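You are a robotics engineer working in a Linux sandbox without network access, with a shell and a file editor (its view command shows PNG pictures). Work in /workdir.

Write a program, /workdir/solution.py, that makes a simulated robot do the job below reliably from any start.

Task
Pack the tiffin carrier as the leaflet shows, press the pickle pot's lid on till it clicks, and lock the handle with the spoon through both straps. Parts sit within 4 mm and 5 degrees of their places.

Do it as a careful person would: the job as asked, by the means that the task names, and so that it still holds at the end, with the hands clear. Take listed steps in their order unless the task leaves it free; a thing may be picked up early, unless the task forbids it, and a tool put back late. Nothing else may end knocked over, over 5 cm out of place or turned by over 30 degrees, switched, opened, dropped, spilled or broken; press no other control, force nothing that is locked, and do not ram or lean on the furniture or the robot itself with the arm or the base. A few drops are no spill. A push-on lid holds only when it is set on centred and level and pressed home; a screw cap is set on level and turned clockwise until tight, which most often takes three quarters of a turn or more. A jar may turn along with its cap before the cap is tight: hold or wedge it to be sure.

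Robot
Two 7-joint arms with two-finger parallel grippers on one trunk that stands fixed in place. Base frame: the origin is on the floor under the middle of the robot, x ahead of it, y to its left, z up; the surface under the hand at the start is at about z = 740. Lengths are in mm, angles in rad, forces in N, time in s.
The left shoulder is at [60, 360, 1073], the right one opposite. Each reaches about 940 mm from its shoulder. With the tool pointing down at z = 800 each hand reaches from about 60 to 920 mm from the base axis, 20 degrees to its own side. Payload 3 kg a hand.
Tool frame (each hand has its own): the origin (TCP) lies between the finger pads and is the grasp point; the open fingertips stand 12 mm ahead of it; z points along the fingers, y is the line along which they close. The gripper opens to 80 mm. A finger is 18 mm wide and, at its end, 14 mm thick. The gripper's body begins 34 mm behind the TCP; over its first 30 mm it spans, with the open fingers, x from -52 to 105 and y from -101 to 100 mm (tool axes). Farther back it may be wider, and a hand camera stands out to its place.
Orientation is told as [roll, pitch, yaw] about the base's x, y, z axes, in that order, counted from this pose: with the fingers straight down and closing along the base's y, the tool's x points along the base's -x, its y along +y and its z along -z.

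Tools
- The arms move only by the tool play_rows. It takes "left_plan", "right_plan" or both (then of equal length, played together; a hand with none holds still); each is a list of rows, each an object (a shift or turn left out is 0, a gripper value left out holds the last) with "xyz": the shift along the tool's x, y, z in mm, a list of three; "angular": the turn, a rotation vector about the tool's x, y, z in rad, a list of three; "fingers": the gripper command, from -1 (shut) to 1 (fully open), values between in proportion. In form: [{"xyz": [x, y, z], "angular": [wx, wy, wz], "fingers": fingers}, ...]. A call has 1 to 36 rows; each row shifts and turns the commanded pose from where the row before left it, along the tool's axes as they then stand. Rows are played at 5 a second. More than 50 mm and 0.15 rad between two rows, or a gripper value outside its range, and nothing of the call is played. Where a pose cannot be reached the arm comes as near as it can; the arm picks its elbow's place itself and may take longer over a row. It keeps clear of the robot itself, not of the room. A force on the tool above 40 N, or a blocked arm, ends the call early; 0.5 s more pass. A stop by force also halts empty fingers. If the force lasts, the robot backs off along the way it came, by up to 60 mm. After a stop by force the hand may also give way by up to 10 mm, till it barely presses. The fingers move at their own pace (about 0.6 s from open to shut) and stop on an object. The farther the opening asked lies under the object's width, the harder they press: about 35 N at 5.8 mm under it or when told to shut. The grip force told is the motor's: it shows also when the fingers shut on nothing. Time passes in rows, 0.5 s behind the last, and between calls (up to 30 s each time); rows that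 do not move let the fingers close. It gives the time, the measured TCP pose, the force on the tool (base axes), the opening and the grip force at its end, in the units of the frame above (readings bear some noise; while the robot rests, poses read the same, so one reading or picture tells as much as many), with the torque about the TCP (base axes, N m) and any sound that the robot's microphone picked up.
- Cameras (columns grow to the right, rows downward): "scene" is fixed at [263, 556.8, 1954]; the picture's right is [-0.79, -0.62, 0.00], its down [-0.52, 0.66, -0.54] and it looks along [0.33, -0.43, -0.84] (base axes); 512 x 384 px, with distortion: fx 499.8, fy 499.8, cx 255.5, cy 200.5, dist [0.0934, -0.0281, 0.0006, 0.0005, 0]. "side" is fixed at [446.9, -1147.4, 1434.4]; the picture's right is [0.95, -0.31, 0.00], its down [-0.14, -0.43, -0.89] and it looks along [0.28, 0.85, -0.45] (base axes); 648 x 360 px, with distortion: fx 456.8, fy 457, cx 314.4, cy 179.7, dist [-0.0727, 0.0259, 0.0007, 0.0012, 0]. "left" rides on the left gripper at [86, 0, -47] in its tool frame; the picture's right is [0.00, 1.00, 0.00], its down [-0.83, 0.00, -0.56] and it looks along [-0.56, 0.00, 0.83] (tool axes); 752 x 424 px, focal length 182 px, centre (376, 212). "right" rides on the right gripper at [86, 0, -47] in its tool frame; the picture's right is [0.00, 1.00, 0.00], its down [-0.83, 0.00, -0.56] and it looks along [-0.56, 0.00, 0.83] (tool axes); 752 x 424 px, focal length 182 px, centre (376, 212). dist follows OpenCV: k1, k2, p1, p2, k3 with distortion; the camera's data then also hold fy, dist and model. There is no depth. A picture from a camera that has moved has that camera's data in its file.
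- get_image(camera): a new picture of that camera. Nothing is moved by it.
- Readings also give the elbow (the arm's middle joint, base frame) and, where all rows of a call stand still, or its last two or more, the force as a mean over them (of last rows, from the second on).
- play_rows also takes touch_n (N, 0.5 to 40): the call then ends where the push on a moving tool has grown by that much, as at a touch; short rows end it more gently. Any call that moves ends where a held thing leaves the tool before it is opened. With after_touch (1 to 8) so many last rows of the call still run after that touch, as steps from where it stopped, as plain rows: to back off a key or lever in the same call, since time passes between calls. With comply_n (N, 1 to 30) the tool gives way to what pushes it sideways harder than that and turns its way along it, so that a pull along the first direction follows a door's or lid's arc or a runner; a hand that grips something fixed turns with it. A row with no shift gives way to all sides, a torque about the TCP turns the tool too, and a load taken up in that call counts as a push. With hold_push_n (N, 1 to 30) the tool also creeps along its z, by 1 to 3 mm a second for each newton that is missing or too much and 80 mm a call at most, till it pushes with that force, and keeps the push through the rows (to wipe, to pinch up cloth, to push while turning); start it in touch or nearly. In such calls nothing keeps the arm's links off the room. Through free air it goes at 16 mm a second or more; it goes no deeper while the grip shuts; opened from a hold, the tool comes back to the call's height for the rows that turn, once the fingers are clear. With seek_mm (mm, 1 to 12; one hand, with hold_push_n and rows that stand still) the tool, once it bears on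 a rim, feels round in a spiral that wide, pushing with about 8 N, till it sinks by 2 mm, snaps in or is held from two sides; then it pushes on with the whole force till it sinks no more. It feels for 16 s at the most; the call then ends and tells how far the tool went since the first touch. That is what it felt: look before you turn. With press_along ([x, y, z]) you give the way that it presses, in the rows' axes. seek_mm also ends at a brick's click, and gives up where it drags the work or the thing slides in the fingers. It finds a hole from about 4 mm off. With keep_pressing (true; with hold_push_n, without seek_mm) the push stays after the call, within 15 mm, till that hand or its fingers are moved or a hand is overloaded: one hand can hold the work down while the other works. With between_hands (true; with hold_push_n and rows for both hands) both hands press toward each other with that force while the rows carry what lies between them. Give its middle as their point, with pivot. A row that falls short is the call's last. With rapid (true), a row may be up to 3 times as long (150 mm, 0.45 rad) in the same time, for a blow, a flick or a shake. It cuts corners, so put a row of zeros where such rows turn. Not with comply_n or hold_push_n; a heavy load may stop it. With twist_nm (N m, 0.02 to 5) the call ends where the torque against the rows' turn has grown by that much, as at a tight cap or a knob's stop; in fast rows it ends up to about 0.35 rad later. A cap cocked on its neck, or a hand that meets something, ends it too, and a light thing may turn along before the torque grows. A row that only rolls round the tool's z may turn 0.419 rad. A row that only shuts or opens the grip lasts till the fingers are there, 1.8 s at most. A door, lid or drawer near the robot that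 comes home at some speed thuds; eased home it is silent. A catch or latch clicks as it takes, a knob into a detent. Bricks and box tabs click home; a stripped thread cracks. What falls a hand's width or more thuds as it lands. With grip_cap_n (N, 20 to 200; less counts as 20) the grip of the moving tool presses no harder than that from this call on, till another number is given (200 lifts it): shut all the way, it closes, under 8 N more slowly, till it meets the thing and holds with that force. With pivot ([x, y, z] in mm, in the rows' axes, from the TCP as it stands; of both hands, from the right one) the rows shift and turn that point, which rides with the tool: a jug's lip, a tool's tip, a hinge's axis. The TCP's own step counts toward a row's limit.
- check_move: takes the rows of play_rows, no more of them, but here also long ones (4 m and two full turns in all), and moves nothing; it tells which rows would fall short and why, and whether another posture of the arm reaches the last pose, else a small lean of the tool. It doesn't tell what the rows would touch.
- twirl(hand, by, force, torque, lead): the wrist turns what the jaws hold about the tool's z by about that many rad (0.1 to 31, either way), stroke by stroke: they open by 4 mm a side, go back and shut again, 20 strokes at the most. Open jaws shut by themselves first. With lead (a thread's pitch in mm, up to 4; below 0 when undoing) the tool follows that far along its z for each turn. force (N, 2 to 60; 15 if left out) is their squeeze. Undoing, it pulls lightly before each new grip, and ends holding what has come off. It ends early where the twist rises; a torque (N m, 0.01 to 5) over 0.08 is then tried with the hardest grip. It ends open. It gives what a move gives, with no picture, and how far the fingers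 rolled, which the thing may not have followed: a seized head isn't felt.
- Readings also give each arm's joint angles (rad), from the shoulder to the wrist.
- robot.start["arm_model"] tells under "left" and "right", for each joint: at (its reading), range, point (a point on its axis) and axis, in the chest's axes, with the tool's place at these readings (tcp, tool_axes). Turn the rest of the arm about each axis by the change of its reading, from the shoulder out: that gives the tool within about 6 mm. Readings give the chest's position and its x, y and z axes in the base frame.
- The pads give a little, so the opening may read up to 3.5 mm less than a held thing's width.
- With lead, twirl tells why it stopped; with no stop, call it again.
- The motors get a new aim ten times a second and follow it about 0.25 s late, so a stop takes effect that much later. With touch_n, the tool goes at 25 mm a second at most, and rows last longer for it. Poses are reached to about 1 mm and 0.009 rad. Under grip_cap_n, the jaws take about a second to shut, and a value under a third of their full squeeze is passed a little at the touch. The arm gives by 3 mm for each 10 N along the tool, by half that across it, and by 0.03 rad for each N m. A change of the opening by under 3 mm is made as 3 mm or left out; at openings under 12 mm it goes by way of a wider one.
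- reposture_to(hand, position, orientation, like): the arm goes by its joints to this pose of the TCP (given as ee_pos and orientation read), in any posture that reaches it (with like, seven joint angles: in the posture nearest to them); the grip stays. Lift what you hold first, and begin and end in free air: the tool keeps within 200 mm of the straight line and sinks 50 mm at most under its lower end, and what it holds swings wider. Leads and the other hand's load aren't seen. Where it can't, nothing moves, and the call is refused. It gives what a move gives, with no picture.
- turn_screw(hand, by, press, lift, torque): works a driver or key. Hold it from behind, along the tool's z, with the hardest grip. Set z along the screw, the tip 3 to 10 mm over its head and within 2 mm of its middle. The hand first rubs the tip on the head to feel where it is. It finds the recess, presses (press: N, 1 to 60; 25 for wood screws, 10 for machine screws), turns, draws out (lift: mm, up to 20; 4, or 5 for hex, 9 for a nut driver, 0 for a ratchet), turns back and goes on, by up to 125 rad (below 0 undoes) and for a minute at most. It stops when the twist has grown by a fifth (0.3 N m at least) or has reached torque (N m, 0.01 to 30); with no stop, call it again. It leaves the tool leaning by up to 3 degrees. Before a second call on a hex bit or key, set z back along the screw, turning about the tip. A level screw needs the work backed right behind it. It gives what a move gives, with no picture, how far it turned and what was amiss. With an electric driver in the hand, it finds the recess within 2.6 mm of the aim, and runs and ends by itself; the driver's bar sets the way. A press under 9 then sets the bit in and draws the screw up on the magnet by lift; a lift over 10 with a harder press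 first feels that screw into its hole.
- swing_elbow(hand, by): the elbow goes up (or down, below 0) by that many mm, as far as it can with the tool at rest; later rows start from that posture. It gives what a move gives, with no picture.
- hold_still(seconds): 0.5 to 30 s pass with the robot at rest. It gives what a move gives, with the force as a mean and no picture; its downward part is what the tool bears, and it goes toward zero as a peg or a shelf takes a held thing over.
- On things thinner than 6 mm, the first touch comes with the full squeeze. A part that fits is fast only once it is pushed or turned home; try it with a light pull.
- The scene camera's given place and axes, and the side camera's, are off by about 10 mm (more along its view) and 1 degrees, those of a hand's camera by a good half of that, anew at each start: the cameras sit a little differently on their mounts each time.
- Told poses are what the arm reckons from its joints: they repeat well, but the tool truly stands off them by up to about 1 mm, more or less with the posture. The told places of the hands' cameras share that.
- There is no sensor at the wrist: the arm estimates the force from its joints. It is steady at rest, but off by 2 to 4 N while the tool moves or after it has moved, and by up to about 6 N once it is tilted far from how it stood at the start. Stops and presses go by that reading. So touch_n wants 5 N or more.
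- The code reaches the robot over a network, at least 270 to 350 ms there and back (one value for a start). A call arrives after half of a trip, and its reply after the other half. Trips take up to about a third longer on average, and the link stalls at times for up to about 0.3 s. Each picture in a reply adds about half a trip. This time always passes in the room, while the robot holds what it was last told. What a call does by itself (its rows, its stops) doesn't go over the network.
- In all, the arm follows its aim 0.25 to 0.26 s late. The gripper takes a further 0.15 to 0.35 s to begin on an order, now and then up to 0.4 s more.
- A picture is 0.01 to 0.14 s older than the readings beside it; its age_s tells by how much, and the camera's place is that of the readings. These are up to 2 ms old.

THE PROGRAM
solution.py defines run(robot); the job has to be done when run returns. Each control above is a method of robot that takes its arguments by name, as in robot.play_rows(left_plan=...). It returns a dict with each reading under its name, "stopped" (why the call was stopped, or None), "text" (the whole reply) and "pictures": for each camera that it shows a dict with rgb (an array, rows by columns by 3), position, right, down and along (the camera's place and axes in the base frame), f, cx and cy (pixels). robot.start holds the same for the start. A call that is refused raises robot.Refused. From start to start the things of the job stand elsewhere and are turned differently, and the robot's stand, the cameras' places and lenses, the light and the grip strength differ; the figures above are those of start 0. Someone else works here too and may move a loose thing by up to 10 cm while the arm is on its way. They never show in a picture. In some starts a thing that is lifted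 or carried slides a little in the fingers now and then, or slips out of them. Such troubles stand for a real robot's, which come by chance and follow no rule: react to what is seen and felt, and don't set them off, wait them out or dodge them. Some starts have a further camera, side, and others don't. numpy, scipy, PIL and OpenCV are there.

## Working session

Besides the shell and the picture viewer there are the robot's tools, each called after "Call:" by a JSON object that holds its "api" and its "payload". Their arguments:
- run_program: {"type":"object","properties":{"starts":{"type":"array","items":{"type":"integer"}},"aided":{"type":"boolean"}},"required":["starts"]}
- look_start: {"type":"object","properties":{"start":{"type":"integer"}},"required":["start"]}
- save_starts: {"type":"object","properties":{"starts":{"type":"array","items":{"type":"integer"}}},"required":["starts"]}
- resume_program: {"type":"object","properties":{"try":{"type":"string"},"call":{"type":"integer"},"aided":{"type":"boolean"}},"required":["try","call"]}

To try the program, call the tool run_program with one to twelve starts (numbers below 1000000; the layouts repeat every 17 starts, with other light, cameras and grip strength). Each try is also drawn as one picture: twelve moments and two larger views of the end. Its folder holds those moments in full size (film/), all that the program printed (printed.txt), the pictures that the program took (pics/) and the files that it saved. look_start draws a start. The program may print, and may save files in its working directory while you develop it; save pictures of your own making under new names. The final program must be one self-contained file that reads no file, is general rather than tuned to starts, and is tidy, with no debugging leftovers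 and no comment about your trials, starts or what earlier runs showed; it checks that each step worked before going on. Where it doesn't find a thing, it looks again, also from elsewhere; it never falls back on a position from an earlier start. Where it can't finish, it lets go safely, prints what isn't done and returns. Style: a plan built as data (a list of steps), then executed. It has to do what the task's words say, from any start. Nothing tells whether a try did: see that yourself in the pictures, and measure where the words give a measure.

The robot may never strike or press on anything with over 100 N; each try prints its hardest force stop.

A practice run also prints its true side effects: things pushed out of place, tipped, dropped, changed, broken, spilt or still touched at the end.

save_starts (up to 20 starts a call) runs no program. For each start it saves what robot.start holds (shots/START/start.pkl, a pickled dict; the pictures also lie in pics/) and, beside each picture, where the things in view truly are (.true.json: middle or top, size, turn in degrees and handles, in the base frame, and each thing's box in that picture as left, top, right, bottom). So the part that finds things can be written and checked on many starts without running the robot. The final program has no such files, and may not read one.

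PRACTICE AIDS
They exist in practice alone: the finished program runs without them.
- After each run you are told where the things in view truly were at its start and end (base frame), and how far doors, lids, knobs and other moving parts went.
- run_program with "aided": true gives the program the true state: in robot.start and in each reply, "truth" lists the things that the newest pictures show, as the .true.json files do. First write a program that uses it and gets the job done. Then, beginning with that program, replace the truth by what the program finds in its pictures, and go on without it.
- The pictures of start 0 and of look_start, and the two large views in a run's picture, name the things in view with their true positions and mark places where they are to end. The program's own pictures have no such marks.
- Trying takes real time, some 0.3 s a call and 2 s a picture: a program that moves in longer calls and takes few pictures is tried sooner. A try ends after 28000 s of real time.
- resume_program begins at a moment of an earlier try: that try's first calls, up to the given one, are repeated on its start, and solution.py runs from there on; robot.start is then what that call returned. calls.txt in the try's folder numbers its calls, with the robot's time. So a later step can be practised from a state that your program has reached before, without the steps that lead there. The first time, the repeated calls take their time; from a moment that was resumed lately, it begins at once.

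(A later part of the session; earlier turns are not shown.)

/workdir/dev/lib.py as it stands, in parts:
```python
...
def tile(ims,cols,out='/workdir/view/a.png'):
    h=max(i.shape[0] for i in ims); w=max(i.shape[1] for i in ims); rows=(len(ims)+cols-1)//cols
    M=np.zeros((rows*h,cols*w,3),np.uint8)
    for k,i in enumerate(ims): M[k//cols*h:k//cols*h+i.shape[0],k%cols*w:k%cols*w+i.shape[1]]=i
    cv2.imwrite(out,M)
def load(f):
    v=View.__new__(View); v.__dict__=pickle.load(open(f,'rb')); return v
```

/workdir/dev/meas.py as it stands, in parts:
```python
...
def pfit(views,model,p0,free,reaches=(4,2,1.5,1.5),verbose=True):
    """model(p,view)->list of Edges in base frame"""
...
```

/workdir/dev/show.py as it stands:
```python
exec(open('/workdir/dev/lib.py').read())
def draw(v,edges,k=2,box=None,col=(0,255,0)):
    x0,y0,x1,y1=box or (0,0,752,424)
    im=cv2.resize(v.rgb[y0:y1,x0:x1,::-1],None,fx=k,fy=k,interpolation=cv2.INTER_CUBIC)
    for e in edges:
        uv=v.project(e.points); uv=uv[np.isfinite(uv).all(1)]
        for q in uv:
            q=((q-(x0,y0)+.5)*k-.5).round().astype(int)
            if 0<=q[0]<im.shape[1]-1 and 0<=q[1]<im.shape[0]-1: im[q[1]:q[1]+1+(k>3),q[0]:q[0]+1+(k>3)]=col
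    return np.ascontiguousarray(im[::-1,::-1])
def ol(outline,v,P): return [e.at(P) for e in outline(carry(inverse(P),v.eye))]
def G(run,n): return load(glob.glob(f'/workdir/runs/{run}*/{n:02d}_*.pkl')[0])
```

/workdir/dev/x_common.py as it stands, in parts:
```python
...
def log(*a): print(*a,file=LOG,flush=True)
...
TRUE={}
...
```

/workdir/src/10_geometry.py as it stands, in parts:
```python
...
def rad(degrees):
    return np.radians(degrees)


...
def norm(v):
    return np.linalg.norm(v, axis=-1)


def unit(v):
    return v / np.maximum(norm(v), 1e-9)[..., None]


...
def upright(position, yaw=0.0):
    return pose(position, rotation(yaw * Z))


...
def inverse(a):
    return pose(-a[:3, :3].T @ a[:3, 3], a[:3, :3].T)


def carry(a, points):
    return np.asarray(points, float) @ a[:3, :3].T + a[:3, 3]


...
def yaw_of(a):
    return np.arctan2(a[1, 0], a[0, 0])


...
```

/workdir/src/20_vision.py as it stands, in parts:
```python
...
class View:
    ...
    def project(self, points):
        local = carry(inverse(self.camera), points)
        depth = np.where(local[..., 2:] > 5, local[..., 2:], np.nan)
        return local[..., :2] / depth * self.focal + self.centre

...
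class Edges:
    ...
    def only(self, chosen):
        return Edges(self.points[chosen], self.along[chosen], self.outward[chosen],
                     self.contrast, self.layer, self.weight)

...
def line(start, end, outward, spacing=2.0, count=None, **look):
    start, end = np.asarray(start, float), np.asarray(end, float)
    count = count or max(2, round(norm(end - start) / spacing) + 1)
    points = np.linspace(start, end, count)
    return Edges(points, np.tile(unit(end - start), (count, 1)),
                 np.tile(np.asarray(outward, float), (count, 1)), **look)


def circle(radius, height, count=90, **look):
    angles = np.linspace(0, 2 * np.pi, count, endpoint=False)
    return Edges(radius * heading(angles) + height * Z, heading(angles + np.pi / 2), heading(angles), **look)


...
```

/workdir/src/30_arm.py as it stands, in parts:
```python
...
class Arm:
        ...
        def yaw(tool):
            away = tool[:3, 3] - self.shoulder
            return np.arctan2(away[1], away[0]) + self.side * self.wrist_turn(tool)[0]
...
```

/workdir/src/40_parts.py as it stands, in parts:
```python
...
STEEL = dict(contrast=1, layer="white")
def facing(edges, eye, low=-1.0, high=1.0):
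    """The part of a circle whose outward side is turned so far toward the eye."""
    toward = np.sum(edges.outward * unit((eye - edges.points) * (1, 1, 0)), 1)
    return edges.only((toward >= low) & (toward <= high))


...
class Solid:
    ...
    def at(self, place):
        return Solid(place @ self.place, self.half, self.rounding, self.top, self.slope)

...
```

```bash
cd /workdir && echo "### 5"; sed -n '/===== curry/,/CHECKPOINT 3/p' runs/014_start5/log.txt | grep -vE "^(left|right|chest)" | cut -c1-200; sed -n '/===== pot lid/,$p' runs/014_start5/log.txt | grep -vE "^(left|right|chest)" | cut -c1-200;  grep -A3 "=====" runs/014_start5/log.txt | grep -c shut; grep "^shut" runs/014_start*/log.txt | awk '{print $1,$(NF-1)}' | sort | awk -F: '{print $1, $2}' | awk '!s[$1]++'
```

```text
### 5
===== curry tin right lean 0.0 0.26649267852141756 [20]
src [ 842.6 -380.1  740.5] yaw33.0 tilt[0. 0.] 0.95/321 TRUE c[843.0, -380.0, 766.0] z[740.0, 792.0] yaw13.0 tilt0
down t167.4 F[-0.2, 0.1, 1.0] T[0.04, 0.04, 0.06] o25.7 g0.0 stop:None
shut t170.5 F[-2.0, 1.5, 0.8] T[-0.09, -0.14, -0.03] o4.0 g27.1 stop:None
held [ 0.06  0.66 -0.46] [ 0.17 -0.3  -0.  ] 0.95/121 TRUE c[843.0, -379.0, 805.0] z[778.0, 832.0] yaw13.0 tilt1 o 4.0
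STOP stopped in row 8 (right hand): the held thing left the tool; the commanded pose is now the measured one time_s: 175.8
stopped in row 8 (right hand): the held thing left the tool; the commanded pose is now the measured one
held [-0.29 -0.35 -0.11] [ 0.41  0.14 -0.  ] 0.05/6 TRUE c[759.0, -250.0, 766.0] z[740.0, 792.0] yaw27.0 tilt0 o 0.0
TRUE c[759.0, -250.0, 766.0] z[740.0, 792.0] yaw27.0 tilt0
TROUBLE lost
===== curry tin right lean 0.0 0.3334618492800465 [26]
src [ 758.2 -250.3  740.8] yaw67.0 tilt[0. 0.] 0.95/323 TRUE c[759.0, -250.0, 766.0] z[740.0, 792.0] yaw27.0 tilt0
down t188.8 F[-1.4, 0.0, 0.9] T[0.0, -0.21, -0.02] o26.1 g0.1 stop:None
shut t191.8 F[-1.0, 1.0, 1.1] T[-0.04, -0.28, -0.04] o4.0 g27.3 stop:None
held [-0.1   0.64 -0.97] [ 0.15 -0.08  0.  ] 0.76/97 TRUE c[758.0, -249.0, 805.0] z[778.0, 832.0] yaw27.0 tilt1 o 4.0
held [-0.12  0.75 -0.91] [ 0.22 -0.09 -0.  ] 0.75/96 TRUE c[758.0, -157.0, 1004.0] z[978.0, 1031.0] yaw70.0 tilt0 o 4.0
base [734.6 -92.4 745.1] yaw110.2 tilt[ 0.1 -0.1] 0.70/38 TRUE c[734.0, -92.0, 770.0] z[744.0, 796.0] yaw11.0 tilt0
held [-0.2   0.83 -0.89] [ 0.24 -0.06 -0.  ] 0.76/98 TRUE c[735.0, -89.0, 974.0] z[948.0, 1001.0] yaw70.0 tilt0 o 4.0
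base [734.3 -91.4 744.7] yaw110.2 tilt[ 0.1 -0.1] 0.61/98 TRUE c[734.0, -92.0, 770.0] z[744.0, 796.0] yaw11.0 tilt0
desc t203.4 F[-2.2, 1.5, -1.9] T[-0.2, -0.02, 0.23] o4.0 g27.4 stop:None
held [-0.15  0.78 -0.92] [ 0.23 -0.08 -0.  ] 0.76/98 TRUE c[734.0, -92.0, 965.0] z[938.0, 991.0] yaw70.0 tilt0 o 4.0
near t210.4 F[-2.0, 1.0, -2.8] T[-0.13, 0.02, 0.18] o4.0 g27.7 stop:None
held [-0.12  0.82 -0.85] [ 0.29 -0.18 -0.  ] 0.64/82 TRUE c[734.0, -92.0, 825.0] z[799.0, 852.0] yaw70.0 tilt0 o 4.0
touch t214.4 F[-2.6, 0.2, -2.3] T[-0.05, -0.03, 0.12] o4.0 g27.1 stop:stopped in row 14 (right h
held [-0.01  0.76 -0.9 ] [ 0.22 -0.23 -0.  ] 0.64/82 TRUE c[735.0, -92.0, 816.0] z[790.0, 842.0] yaw70.0 tilt0 o 4.0
  at [ 0.02 -0.3   0.81] [-0.17  0.08 -0.13]
open t217.5 F[-3.9, 1.9, 0.0] T[-0.2, -0.32, 0.1] o25.7 g0.1 stop:None
  at [ 0.02 -0.44  0.69] [-0.14 -0.06 -0.  ] 0.68/105 TRUE c[735.0, -92.0, 816.0] z[790.0, 842.0] yaw70.0 tilt0
  at [-0.1  -0.38  0.71] [-0.11 -0.   -0.  ] 0.73/246 TRUE c[735.0, -92.0, 816.0] z[790.0, 842.0] yaw70.0 tilt0 TRUE c[735.0, -91.0, 837.0] z[740.0, 935.0] yaw-71.0 tilt0
CHECKPOINT 2 125
===== salad tin left lean -12.0 1.102090518312586 [37]
src [824.4  29.  739.8] yaw90.0 tilt[0. 0.] 0.93/333 TRUE c[825.0, 30.0, 766.0] z[740.0, 792.0] yaw60.0 tilt0
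down t237.9 F[0.0, 0.0, 0.2] T[0.14, -0.1, -0.1] o25.7 g0.1 stop:None
shut t241.0 F[-0.4, 0.2, 0.2] T[0.16, -0.14, -0.12] o3.6 g27.2 stop:None
held [ 0.37 -0.29 -0.08] [ 0.44 -0.    0.  ] 0.50/60 TRUE c[824.0, 29.0, 805.0] z[778.0, 832.0] yaw60.0 tilt1 o 3.6
held [ 0.22  0.12 -0.29] [-0.14  0.08  0.  ] 0.45/55 TRUE c[700.0, -31.0, 1005.0] z[978.0, 1033.0] yaw90.0 tilt1 o 3.6
base [734.  -91.9 790.5] yaw110.2 tilt[-0.1 -0. ] 0.85/71 TRUE c[735.0, -92.0, 816.0] z[790.0, 842.0] yaw70.0 tilt0
held [ 0.24  0.26 -0.53] [0.12 0.16 0.  ] 0.45/55 TRUE c[734.0, -90.0, 974.0] z[948.0, 1001.0] yaw90.0 tilt1 o 3.6
base [734.2 -92.3 789.8] yaw110.2 tilt[-0.1 -0. ] 0.85/171 TRUE c[735.0, -92.0, 816.0] z[790.0, 842.0] yaw70.0 tilt0
desc t251.8 F[-0.1, 0.6, -1.1] T[-0.3, 0.23, -0.08] o3.6 g27.1 stop:None
held [ 0.07  0.36 -0.55] [0.15 0.16 0.  ] 0.53/64 TRUE c[734.0, -93.0, 965.0] z[938.0, 992.0] yaw90.0 tilt1 o 3.6
   MOVED 145 tiffin frame [735.0, -91.0, 837.0] [728.0, -99.0, 838.0] -71.0 -61.0 0
   MOVED 145 chicken rice tin [734.0, -92.0, 770.0] [727.0, -100.0, 770.0] 11.0 21.0 0
   MOVED 145 curry tin [735.0, -92.0, 816.0] [728.0, -100.0, 816.0] 70.0 80.0 0
near t254.7 F[-2.7, 1.3, 0.4] T[0.1, 0.01, -0.02] o3.3 g27.0 stop:stopped in row 8 (left hand): the force on the tool changed by as much as was asked; the commanded pose now lies on the row's line, as
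held [-0.58  0.28  0.29] [-0.26  0.45 -0.  ] 0.12/15 TRUE c[737.0, -97.0, 935.0] z[883.0, 988.0] yaw91.0 tilt21 o 3.3
touch t257.1 F[-3.9, 1.5, -0.3] T[-0.09, 0.06, -0.03] o3.3 g27.1 stop:stopped in row 5 (left han
held [ 0.19 -0.02 -0.21] [0.04 0.11 0.  ] 0.13/16 TRUE c[738.0, -97.0, 935.0] z[881.0, 988.0] yaw91.0 tilt22 o 3.3
  at [ 0.06 -0.46 72.91] [-0.21  0.15  0.31]
open t260.0 F[-2.1, 0.4, 1.2] T[-0.01, -0.05, -0.08] o26.4 g0.0 stop:None
  at [-2.74  0.69 -1.53] [ 0.24  1.24 -0.  ] 0.18/33 TRUE c[737.0, -97.0, 934.0] z[881.0, 987.0] yaw91.0 tilt22
  at [-3.25  0.17 -2.18] [ 0.81  0.94 -0.01] 0.19/69 TRUE c[737.0, -97.0, 934.0] z[881.0, 987.0] yaw91.0 tilt22 TRUE c[727.0, -100.0, 837.0] z[740.0, 935.0] yaw-60.0 tilt0
CHECKPOINT 3 155
===== pot lid left lean -12.0 3.927516446621805 [59]
src [685.4 261.7 738.3] yaw-13.0 tilt[0. 0.] 0.99/137 TRUE c[685.0, 263.0, 746.0] z[740.0, 751.0] yaw37.0 tilt0
down t324.1 F[-1.6, 1.7, 5.6] T[-0.41, 0.03, -0.09] o60.4 g0.1 stop:None
shut t327.6 F[-0.6, 3.8, 6.8] T[-0.16, -0.02, -0.17] o46.2 g26.5 stop:None
held [-0.98  0.06 -1.97] [ 0.03 -1.18  0.01] 1.00/50 TRUE c[685.0, 262.0, 783.0] z[778.0, 789.0] yaw37.0 tilt0 o 46.2
   EXTRA 199 ['heard: thud'] {'heard': 'thud'}
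STOP stopped in row 10 (left hand): the held thing left the tool; the commanded pose is now the measured one time_s: 333.2
heard: thud
stopped in row 10 (left hand): the held thing left the tool; the commanded pose is now the measured one
held [-0.04  0.03 -0.07] [-0.03 -0.06 -0.  ] 0.00/0 TRUE c[609.0, 32.0, 746.0] z[740.0, 752.0] yaw-111.0 tilt179 o 31.0
TRUE c[609.0, 32.0, 746.0] z[740.0, 752.0] yaw-111.0 tilt179
TROUBLE lost
7
runs/014_start1/log.txt shut g24.7
runs/014_start2/log.txt shut g1.2
runs/014_start3/log.txt shut g30.6
runs/014_start4/log.txt shut g27.5
runs/014_start5/log.txt shut g26.5
runs/014_start6/log.txt shut g36.0
runs/014_start7/log.txt shut g20.7
runs/014_start8/log.txt shut g31.5
```

```bash
cd /workdir && sed -n 52,66p runs/014_start2/calls.txt; sed -n '/===== frame/,/===== rice/p' runs/014_start2/log.txt | grep -E "shut|held" | cut -c1-170; python3 - <<'EOF'
exec(open('/workdir/dev/show.py').read())
ims=[draw(G('014_start2',n),[],1,(100,60,652,380)) for n in (12,13,14)]+[draw(G('014_start5',n),[],1,(100,60,652,380)) for n in (40,41,44)]
tile(ims,3)
EOF
```

```text
52 116.7 s play_rows
53 120.3 s play_rows
54 120.6 s get_image
55 122.9 s play_rows
56 123.2 s get_image
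57 124.3 s play_rows
58 126.3 s play_rows
59 126.6 s get_image
60 128.0 s play_rows
61 129.2 s play_rows
62 132.1 s play_rows
63 132.4 s get_image
64 134.4 s play_rows
65 134.7 s get_image
66 136.2 s play_rows
shut t95.2 F[-2.0, 0.9, 0.8] T[-0.13, -0.08, 0.06] o2.9 g20.0 stop:None
held [ 0.98  1.07 -0.19] [-0.01 -0.31 -0.41] 0.88/252 TRUE c[803.0, -86.0, 877.0] z[779.0, 975.0] yaw-76.0 tilt0 o 2.9
held [ 1.09  1.06 -0.34] [-0.1  -0.35 -0.14] 0.88/252 TRUE c[767.0, -187.0, 852.0] z[754.0, 950.0] yaw-110.0 tilt0 o 2.9
held [ 1.17  1.08 -0.33] [-0.13 -0.39 -0.1 ] 0.93/264 TRUE c[767.0, -187.0, 847.0] z[749.0, 946.0] yaw-110.0 tilt1 o 2.9
held [ 0.78  0.98 -0.21] [-0.11 -0.26 -0.23] 0.91/260 TRUE c[768.0, -188.0, 838.0] z[740.0, 936.0] yaw-110.0 tilt0 o 2.9
```

View /workdir/view/a.png

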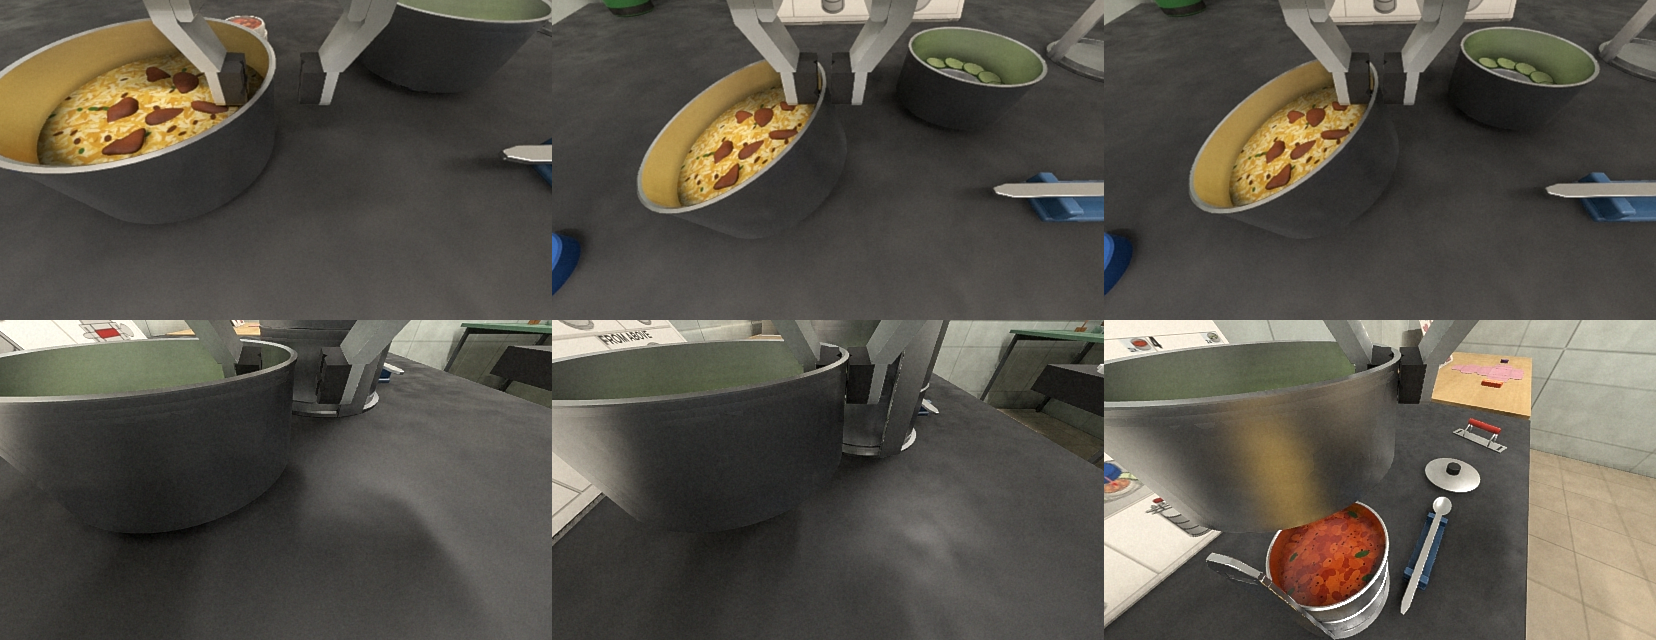

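```bash
cd /workdir && cat >> dev/show.py <<'EOF'
import re
def views_of(run):
    """(number, tag, part name, view) for a run of x2"""
    txt=open(f'/workdir/runs/{run}/log.txt').read()
    marks=[(int(m.group(2)),m.group(1)) for m in re.finditer(r'===== (.*?) (?:left|right) lean .*\[(\d+)\]',txt)]
    out=[]
    for f in glob.glob(f'/workdir/runs/{run}/[0-9]*_*.pkl'):
        n,tag=f.split('/')[-1][:-4].split('_'); n=int(n)
        out.append((n,tag,[p for k,p in marks if k<n][-1],f))
    return sorted(out)
def frame_truth(run):
    txt=open(f'/workdir/runs/{run}/log.txt').read()
    m=re.search(r'base .*TRUE c\[(.*?), (.*?), 837.0\] z.*yaw(.*?) tilt',txt)
    return upright((float(m.group(1)),float(m.group(2)),740),rad(float(m.group(3))))
def around(v,p,w,h):
    c=v.project(np.asarray(p,float)).round().astype(int); x0=int(np.clip(c[0]-w//2,0,752-w)); y0=int(np.clip(c[1]-h//2,0,424-h))
    return (x0,y0,x0+w,y0+h)
EOF
python3 - <<'EOF'
exec(open('/workdir/dev/show.py').read())
ims=[]
for s in (1,3,4,7,8):
    run=f'014_start{s}'; F=frame_truth(run)
    for n,tag,p,f in views_of(run):
        if tag=='h' and p in('rice tin','salad tin','tiffin lid') or tag=='k' and p=='curry tin':
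            v=load(f); tops=carry(F,[(60.5,0,185),(-60.5,0,185)]); t=tops[norm(tops-v.eye).argmin()]
            ims.append(draw(v,[],3,around(v,t,110,80)))
tile(ims,4)
EOF
```

```text
<string>:28: RuntimeWarning: invalid value encountered in cast
<string>:28: RuntimeWarning: overflow encountered in scalar subtract
```

View /workdir/view/a.png

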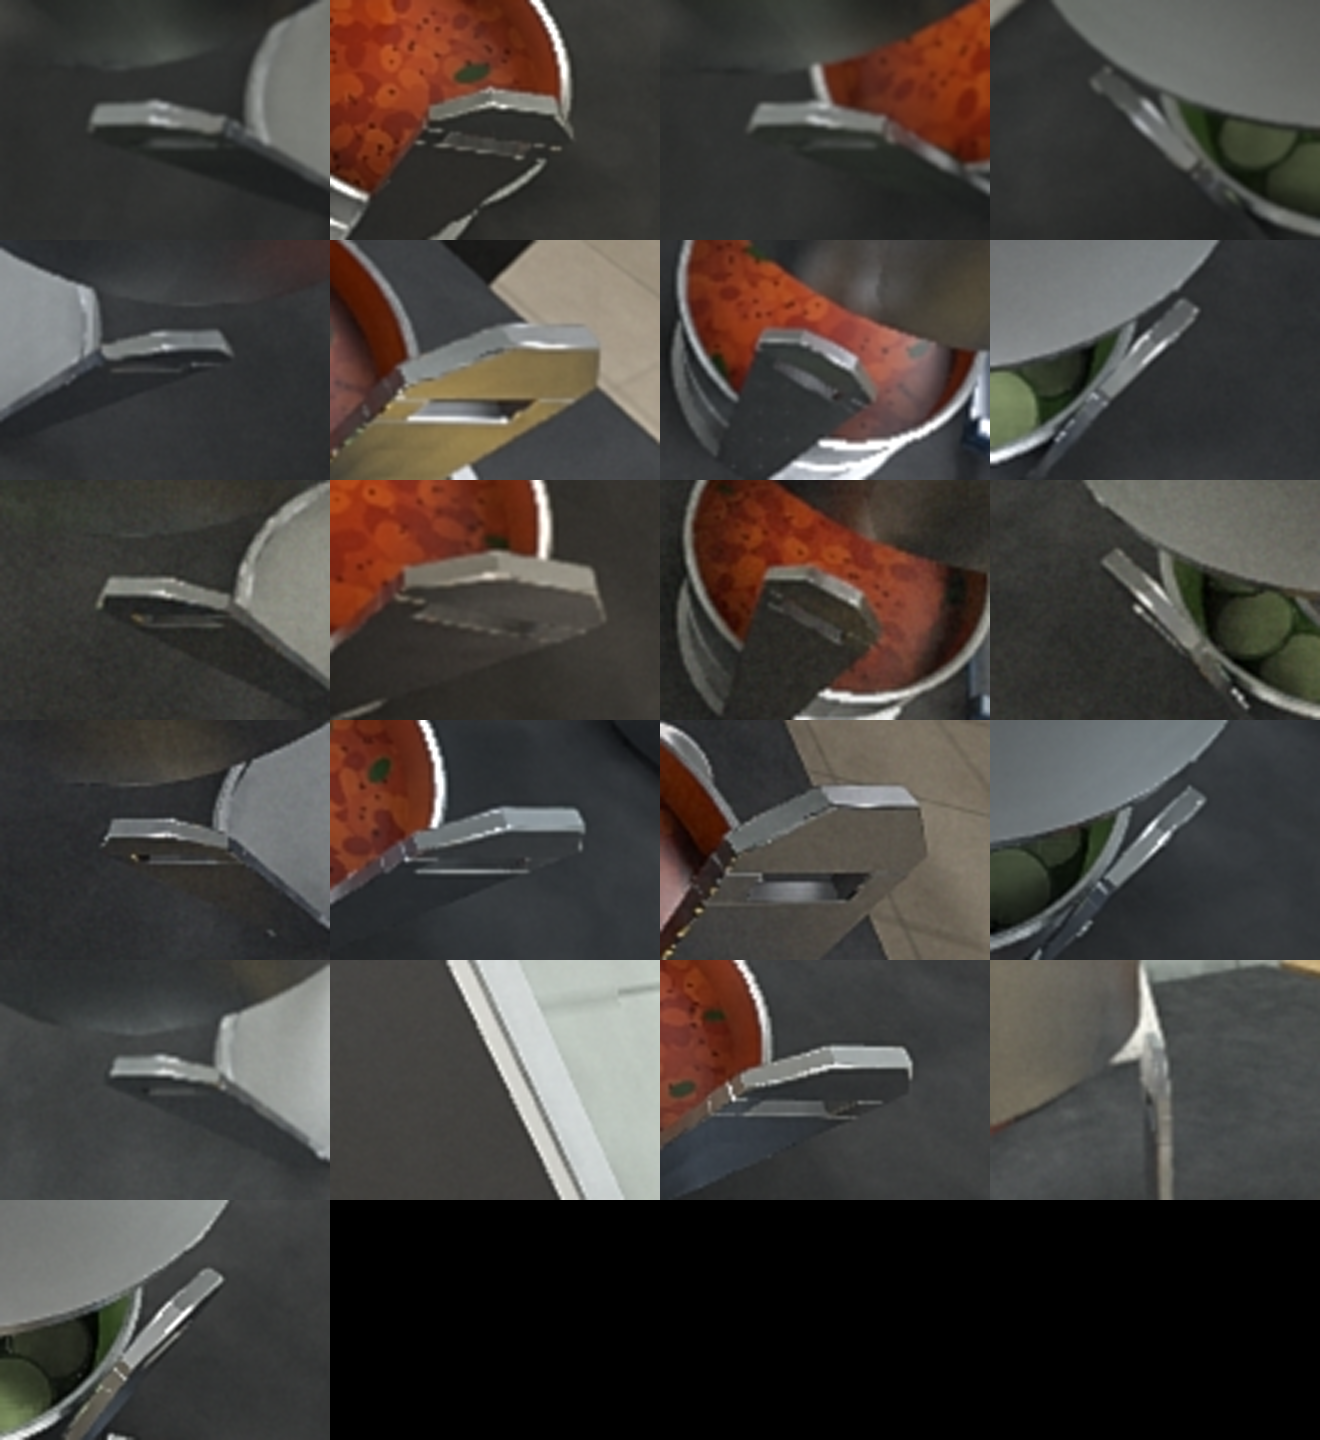

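```bash
cd /workdir && cat > dev/m4.py <<'EOF'
exec(open('/workdir/dev/show.py').read()); exec(open('/workdir/dev/meas.py').read().split('\n',1)[1])
def src_of(run,name):
    txt=open(f'/workdir/runs/{run}/log.txt').read()
    m=re.findall(r'===== '+name+r' (?:left|right).*\nsrc \[ *(\S+) +(\S+) +(\S+?) *\] yaw(\S+)',txt)
    return upright([float(x) for x in m[-1][:3]],rad(float(m[-1][3])))
def grp(run,name,tags):
    V=views_of(run); last=[n for n,t,p,f in V if p==name and t=='c'][-1]
    return [load(f) for n,t,p,f in V if p==name and t in tags and n>=last-2]
def band(p,v):
    P=upright((p['x'],p['y'],p['z']),p['yaw']); eye=carry(inverse(P),v.eye); out=[]
    for s in (-1,1):
        c=[(-p['w'],p['zt']),(-p['wt'],p['top']),(p['wt'],p['top']),(p['w'],p['zt'])]
        for a,b in zip(c,c[1:]):
            for f in (-1,1):
                A,B=np.array([s*p['at']+f*p['t'],*a]),np.array([s*p['at']+f*p['t'],*b]); al=unit(B-A)
                out.append(line(A+al,B-al,f*X,count=8,**STEEL))
    e=circle(p['R'],4.3,120,**STEEL); out.append(e)
    return [e.at(P) for e in out]
for s in (1,3,4,7,8):
    run=f'014_start{s}'; print(run)
    P=src_of(run,'pickle pot'); vs=grp(run,'pickle pot','abc')
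    def pot(p,v):
        Q=upright((p['x'],p['y'],p['z'])); eye=carry(inverse(P),v.eye)
        def fac(e,**k):
            m=facing(circle(20,0,60).at(upright((0,0,0),0)),carry(inverse(upright(P[:3,3])),v.eye),**k)
            idx=np.isin(np.round(np.arctan2(e.outward[:,1],e.outward[:,0]),4),np.round(np.arctan2(m.outward[:,1],m.outward[:,0]),4)); return e.only(idx)
        return [e.at(Q) for e in (fac(circle(p['ro'],p['h'],60,**STEEL),high=-.3),circle(p['ri'],p['h'],60,contrast=-1,layer='white'),fac(circle(p['rb'],0.3,60,**STEEL),low=.3))]
    pfit(vs,pot,dict(x=P[0,3],y=P[1,3],z=739.5,ro=20.2,ri=18.3,rb=22,h=27.8),['x','y','z','ro','ri','rb','h'])
    P=src_of(run,'pot lid'); vs=grp(run,'pot lid','abc')
    def pl(p,v):
        Q=upright((p['x'],p['y'],p['z'])); eye=carry(inverse(upright(P[:3,3])),v.eye); b=dict(contrast=1,layer='blue')
        t=np.sum(circle(24,0,72).outward*unit((eye-circle(24,0,72).points)*(1,1,0)),1)
        return [circle(p['rt'],p['h'],72,**b).only(t<0).at(Q),circle(p['rb'],.3,72,**b).only(t>.15).at(Q)]
    pfit(vs,pl,dict(x=P[0,3],y=P[1,3],z=739.5,rt=23.8,rb=24,h=10.8),['x','y','z','rt','rb','h'])
    P=src_of(run,'frame'); vs=grp(run,'frame','abc')
    pfit(vs,band,dict(x=P[0,3],y=P[1,3],z=P[2,3],yaw=yaw_of(P),at=60.5,t=1.5,w=11.8,zt=185,wt=4.5,top=195,R=61.7),['x','y','z','yaw','at','t','top','R'])
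EOF
python3 dev/m4.py 2>&1 | grep -v Warn
```

```text
014_start1
{'x': 684.35, 'y': 491.37, 'z': 740.16, 'ro': 19.95, 'ri': 17.6, 'rb': 22.28, 'h': 26.57} med 0.12 1.0
{'x': 589.94, 'y': 430.03, 'z': 738.91, 'rt': 23.63, 'rb': 23.39, 'h': 11.48} med 0.17 1.0
{'x': 815.36, 'y': 31.68, 'z': 739.8, 'yaw': -2.39, 'at': 60.87, 't': 1.09, 'top': 193.89, 'R': 62.17} med 0.17 0.81
014_start3
{'x': 666.32, 'y': 520.49, 'z': 741.12, 'ro': 19.57, 'ri': 17.74, 'rb': 22.23, 'h': 26.3} med 0.14 1.0
{'x': 751.21, 'y': 574.31, 'z': 739.51, 'rt': 23.51, 'rb': 23.5, 'h': 11.26} med 0.1 0.99
{'x': 752.28, 'y': 226.24, 'z': 739.53, 'yaw': 1.58, 'at': 60.5, 't': 1.67, 'top': 194.93, 'R': 62.16} med 0.19 0.93
014_start4
{'x': 845.35, 'y': 468.86, 'z': 741.37, 'ro': 19.65, 'ri': 17.6, 'rb': 22.05, 'h': 26.26} med 0.18 0.99
{'x': 743.16, 'y': 465.67, 'z': 738.77, 'rt': 23.58, 'rb': 23.44, 'h': 11.61} med 0.1 1.0
{'x': 771.21, 'y': 64.1, 'z': 740.4, 'yaw': 1.58, 'at': 60.59, 't': 1.73, 'top': 194.27, 'R': 62.01} med 0.11 0.91
014_start7
{'x': 845.47, 'y': 370.7, 'z': 740.89, 'ro': 19.54, 'ri': 17.77, 'rb': 22.04, 'h': 26.33} med 0.14 0.99
{'x': 707.93, 'y': 347.31, 'z': 738.39, 'rt': 23.57, 'rb': 23.4, 'h': 11.76} med 0.11 1.0
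{'x': 769.17, 'y': -53.16, 'z': 737.27, 'yaw': 2.12, 'at': 60.82, 't': 1.38, 'top': 195.79, 'R': 62.69} med 0.13 0.91
014_start8
{'x': 776.44, 'y': 444.94, 'z': 740.73, 'ro': 19.76, 'ri': 17.67, 'rb': 22.33, 'h': 26.38} med 0.1 1.0
{'x': 679.57, 'y': 438.67, 'z': 738.21, 'rt': 23.75, 'rb': 23.23, 'h': 11.95} med 0.08 1.0
{'x': 810.11, 'y': 119.31, 'z': 739.1, 'yaw': 2.36, 'at': 61.17, 't': 1.34, 'top': 193.65, 'R': 62.4} med 0.16 0.91
```

```bash
cd /workdir && python3 - <<'EOF'
exec(open('/workdir/dev/show.py').read())
ims=[]
for s in (1,4,7,8):
    run=f'014_start{s}'
    for n,tag,p,f in views_of(run):
        if tag=='h' and p in('handle','tiffin lid'):
            v=load(f); ims.append(draw(v,[],1,(156,60,596,424)))
        if tag=='e' and p=='handle': v=load(f); ims.append(draw(v,[],1,(156,60,596,424)))
tile(ims,3)
EOF
```

```text
(no output)
```

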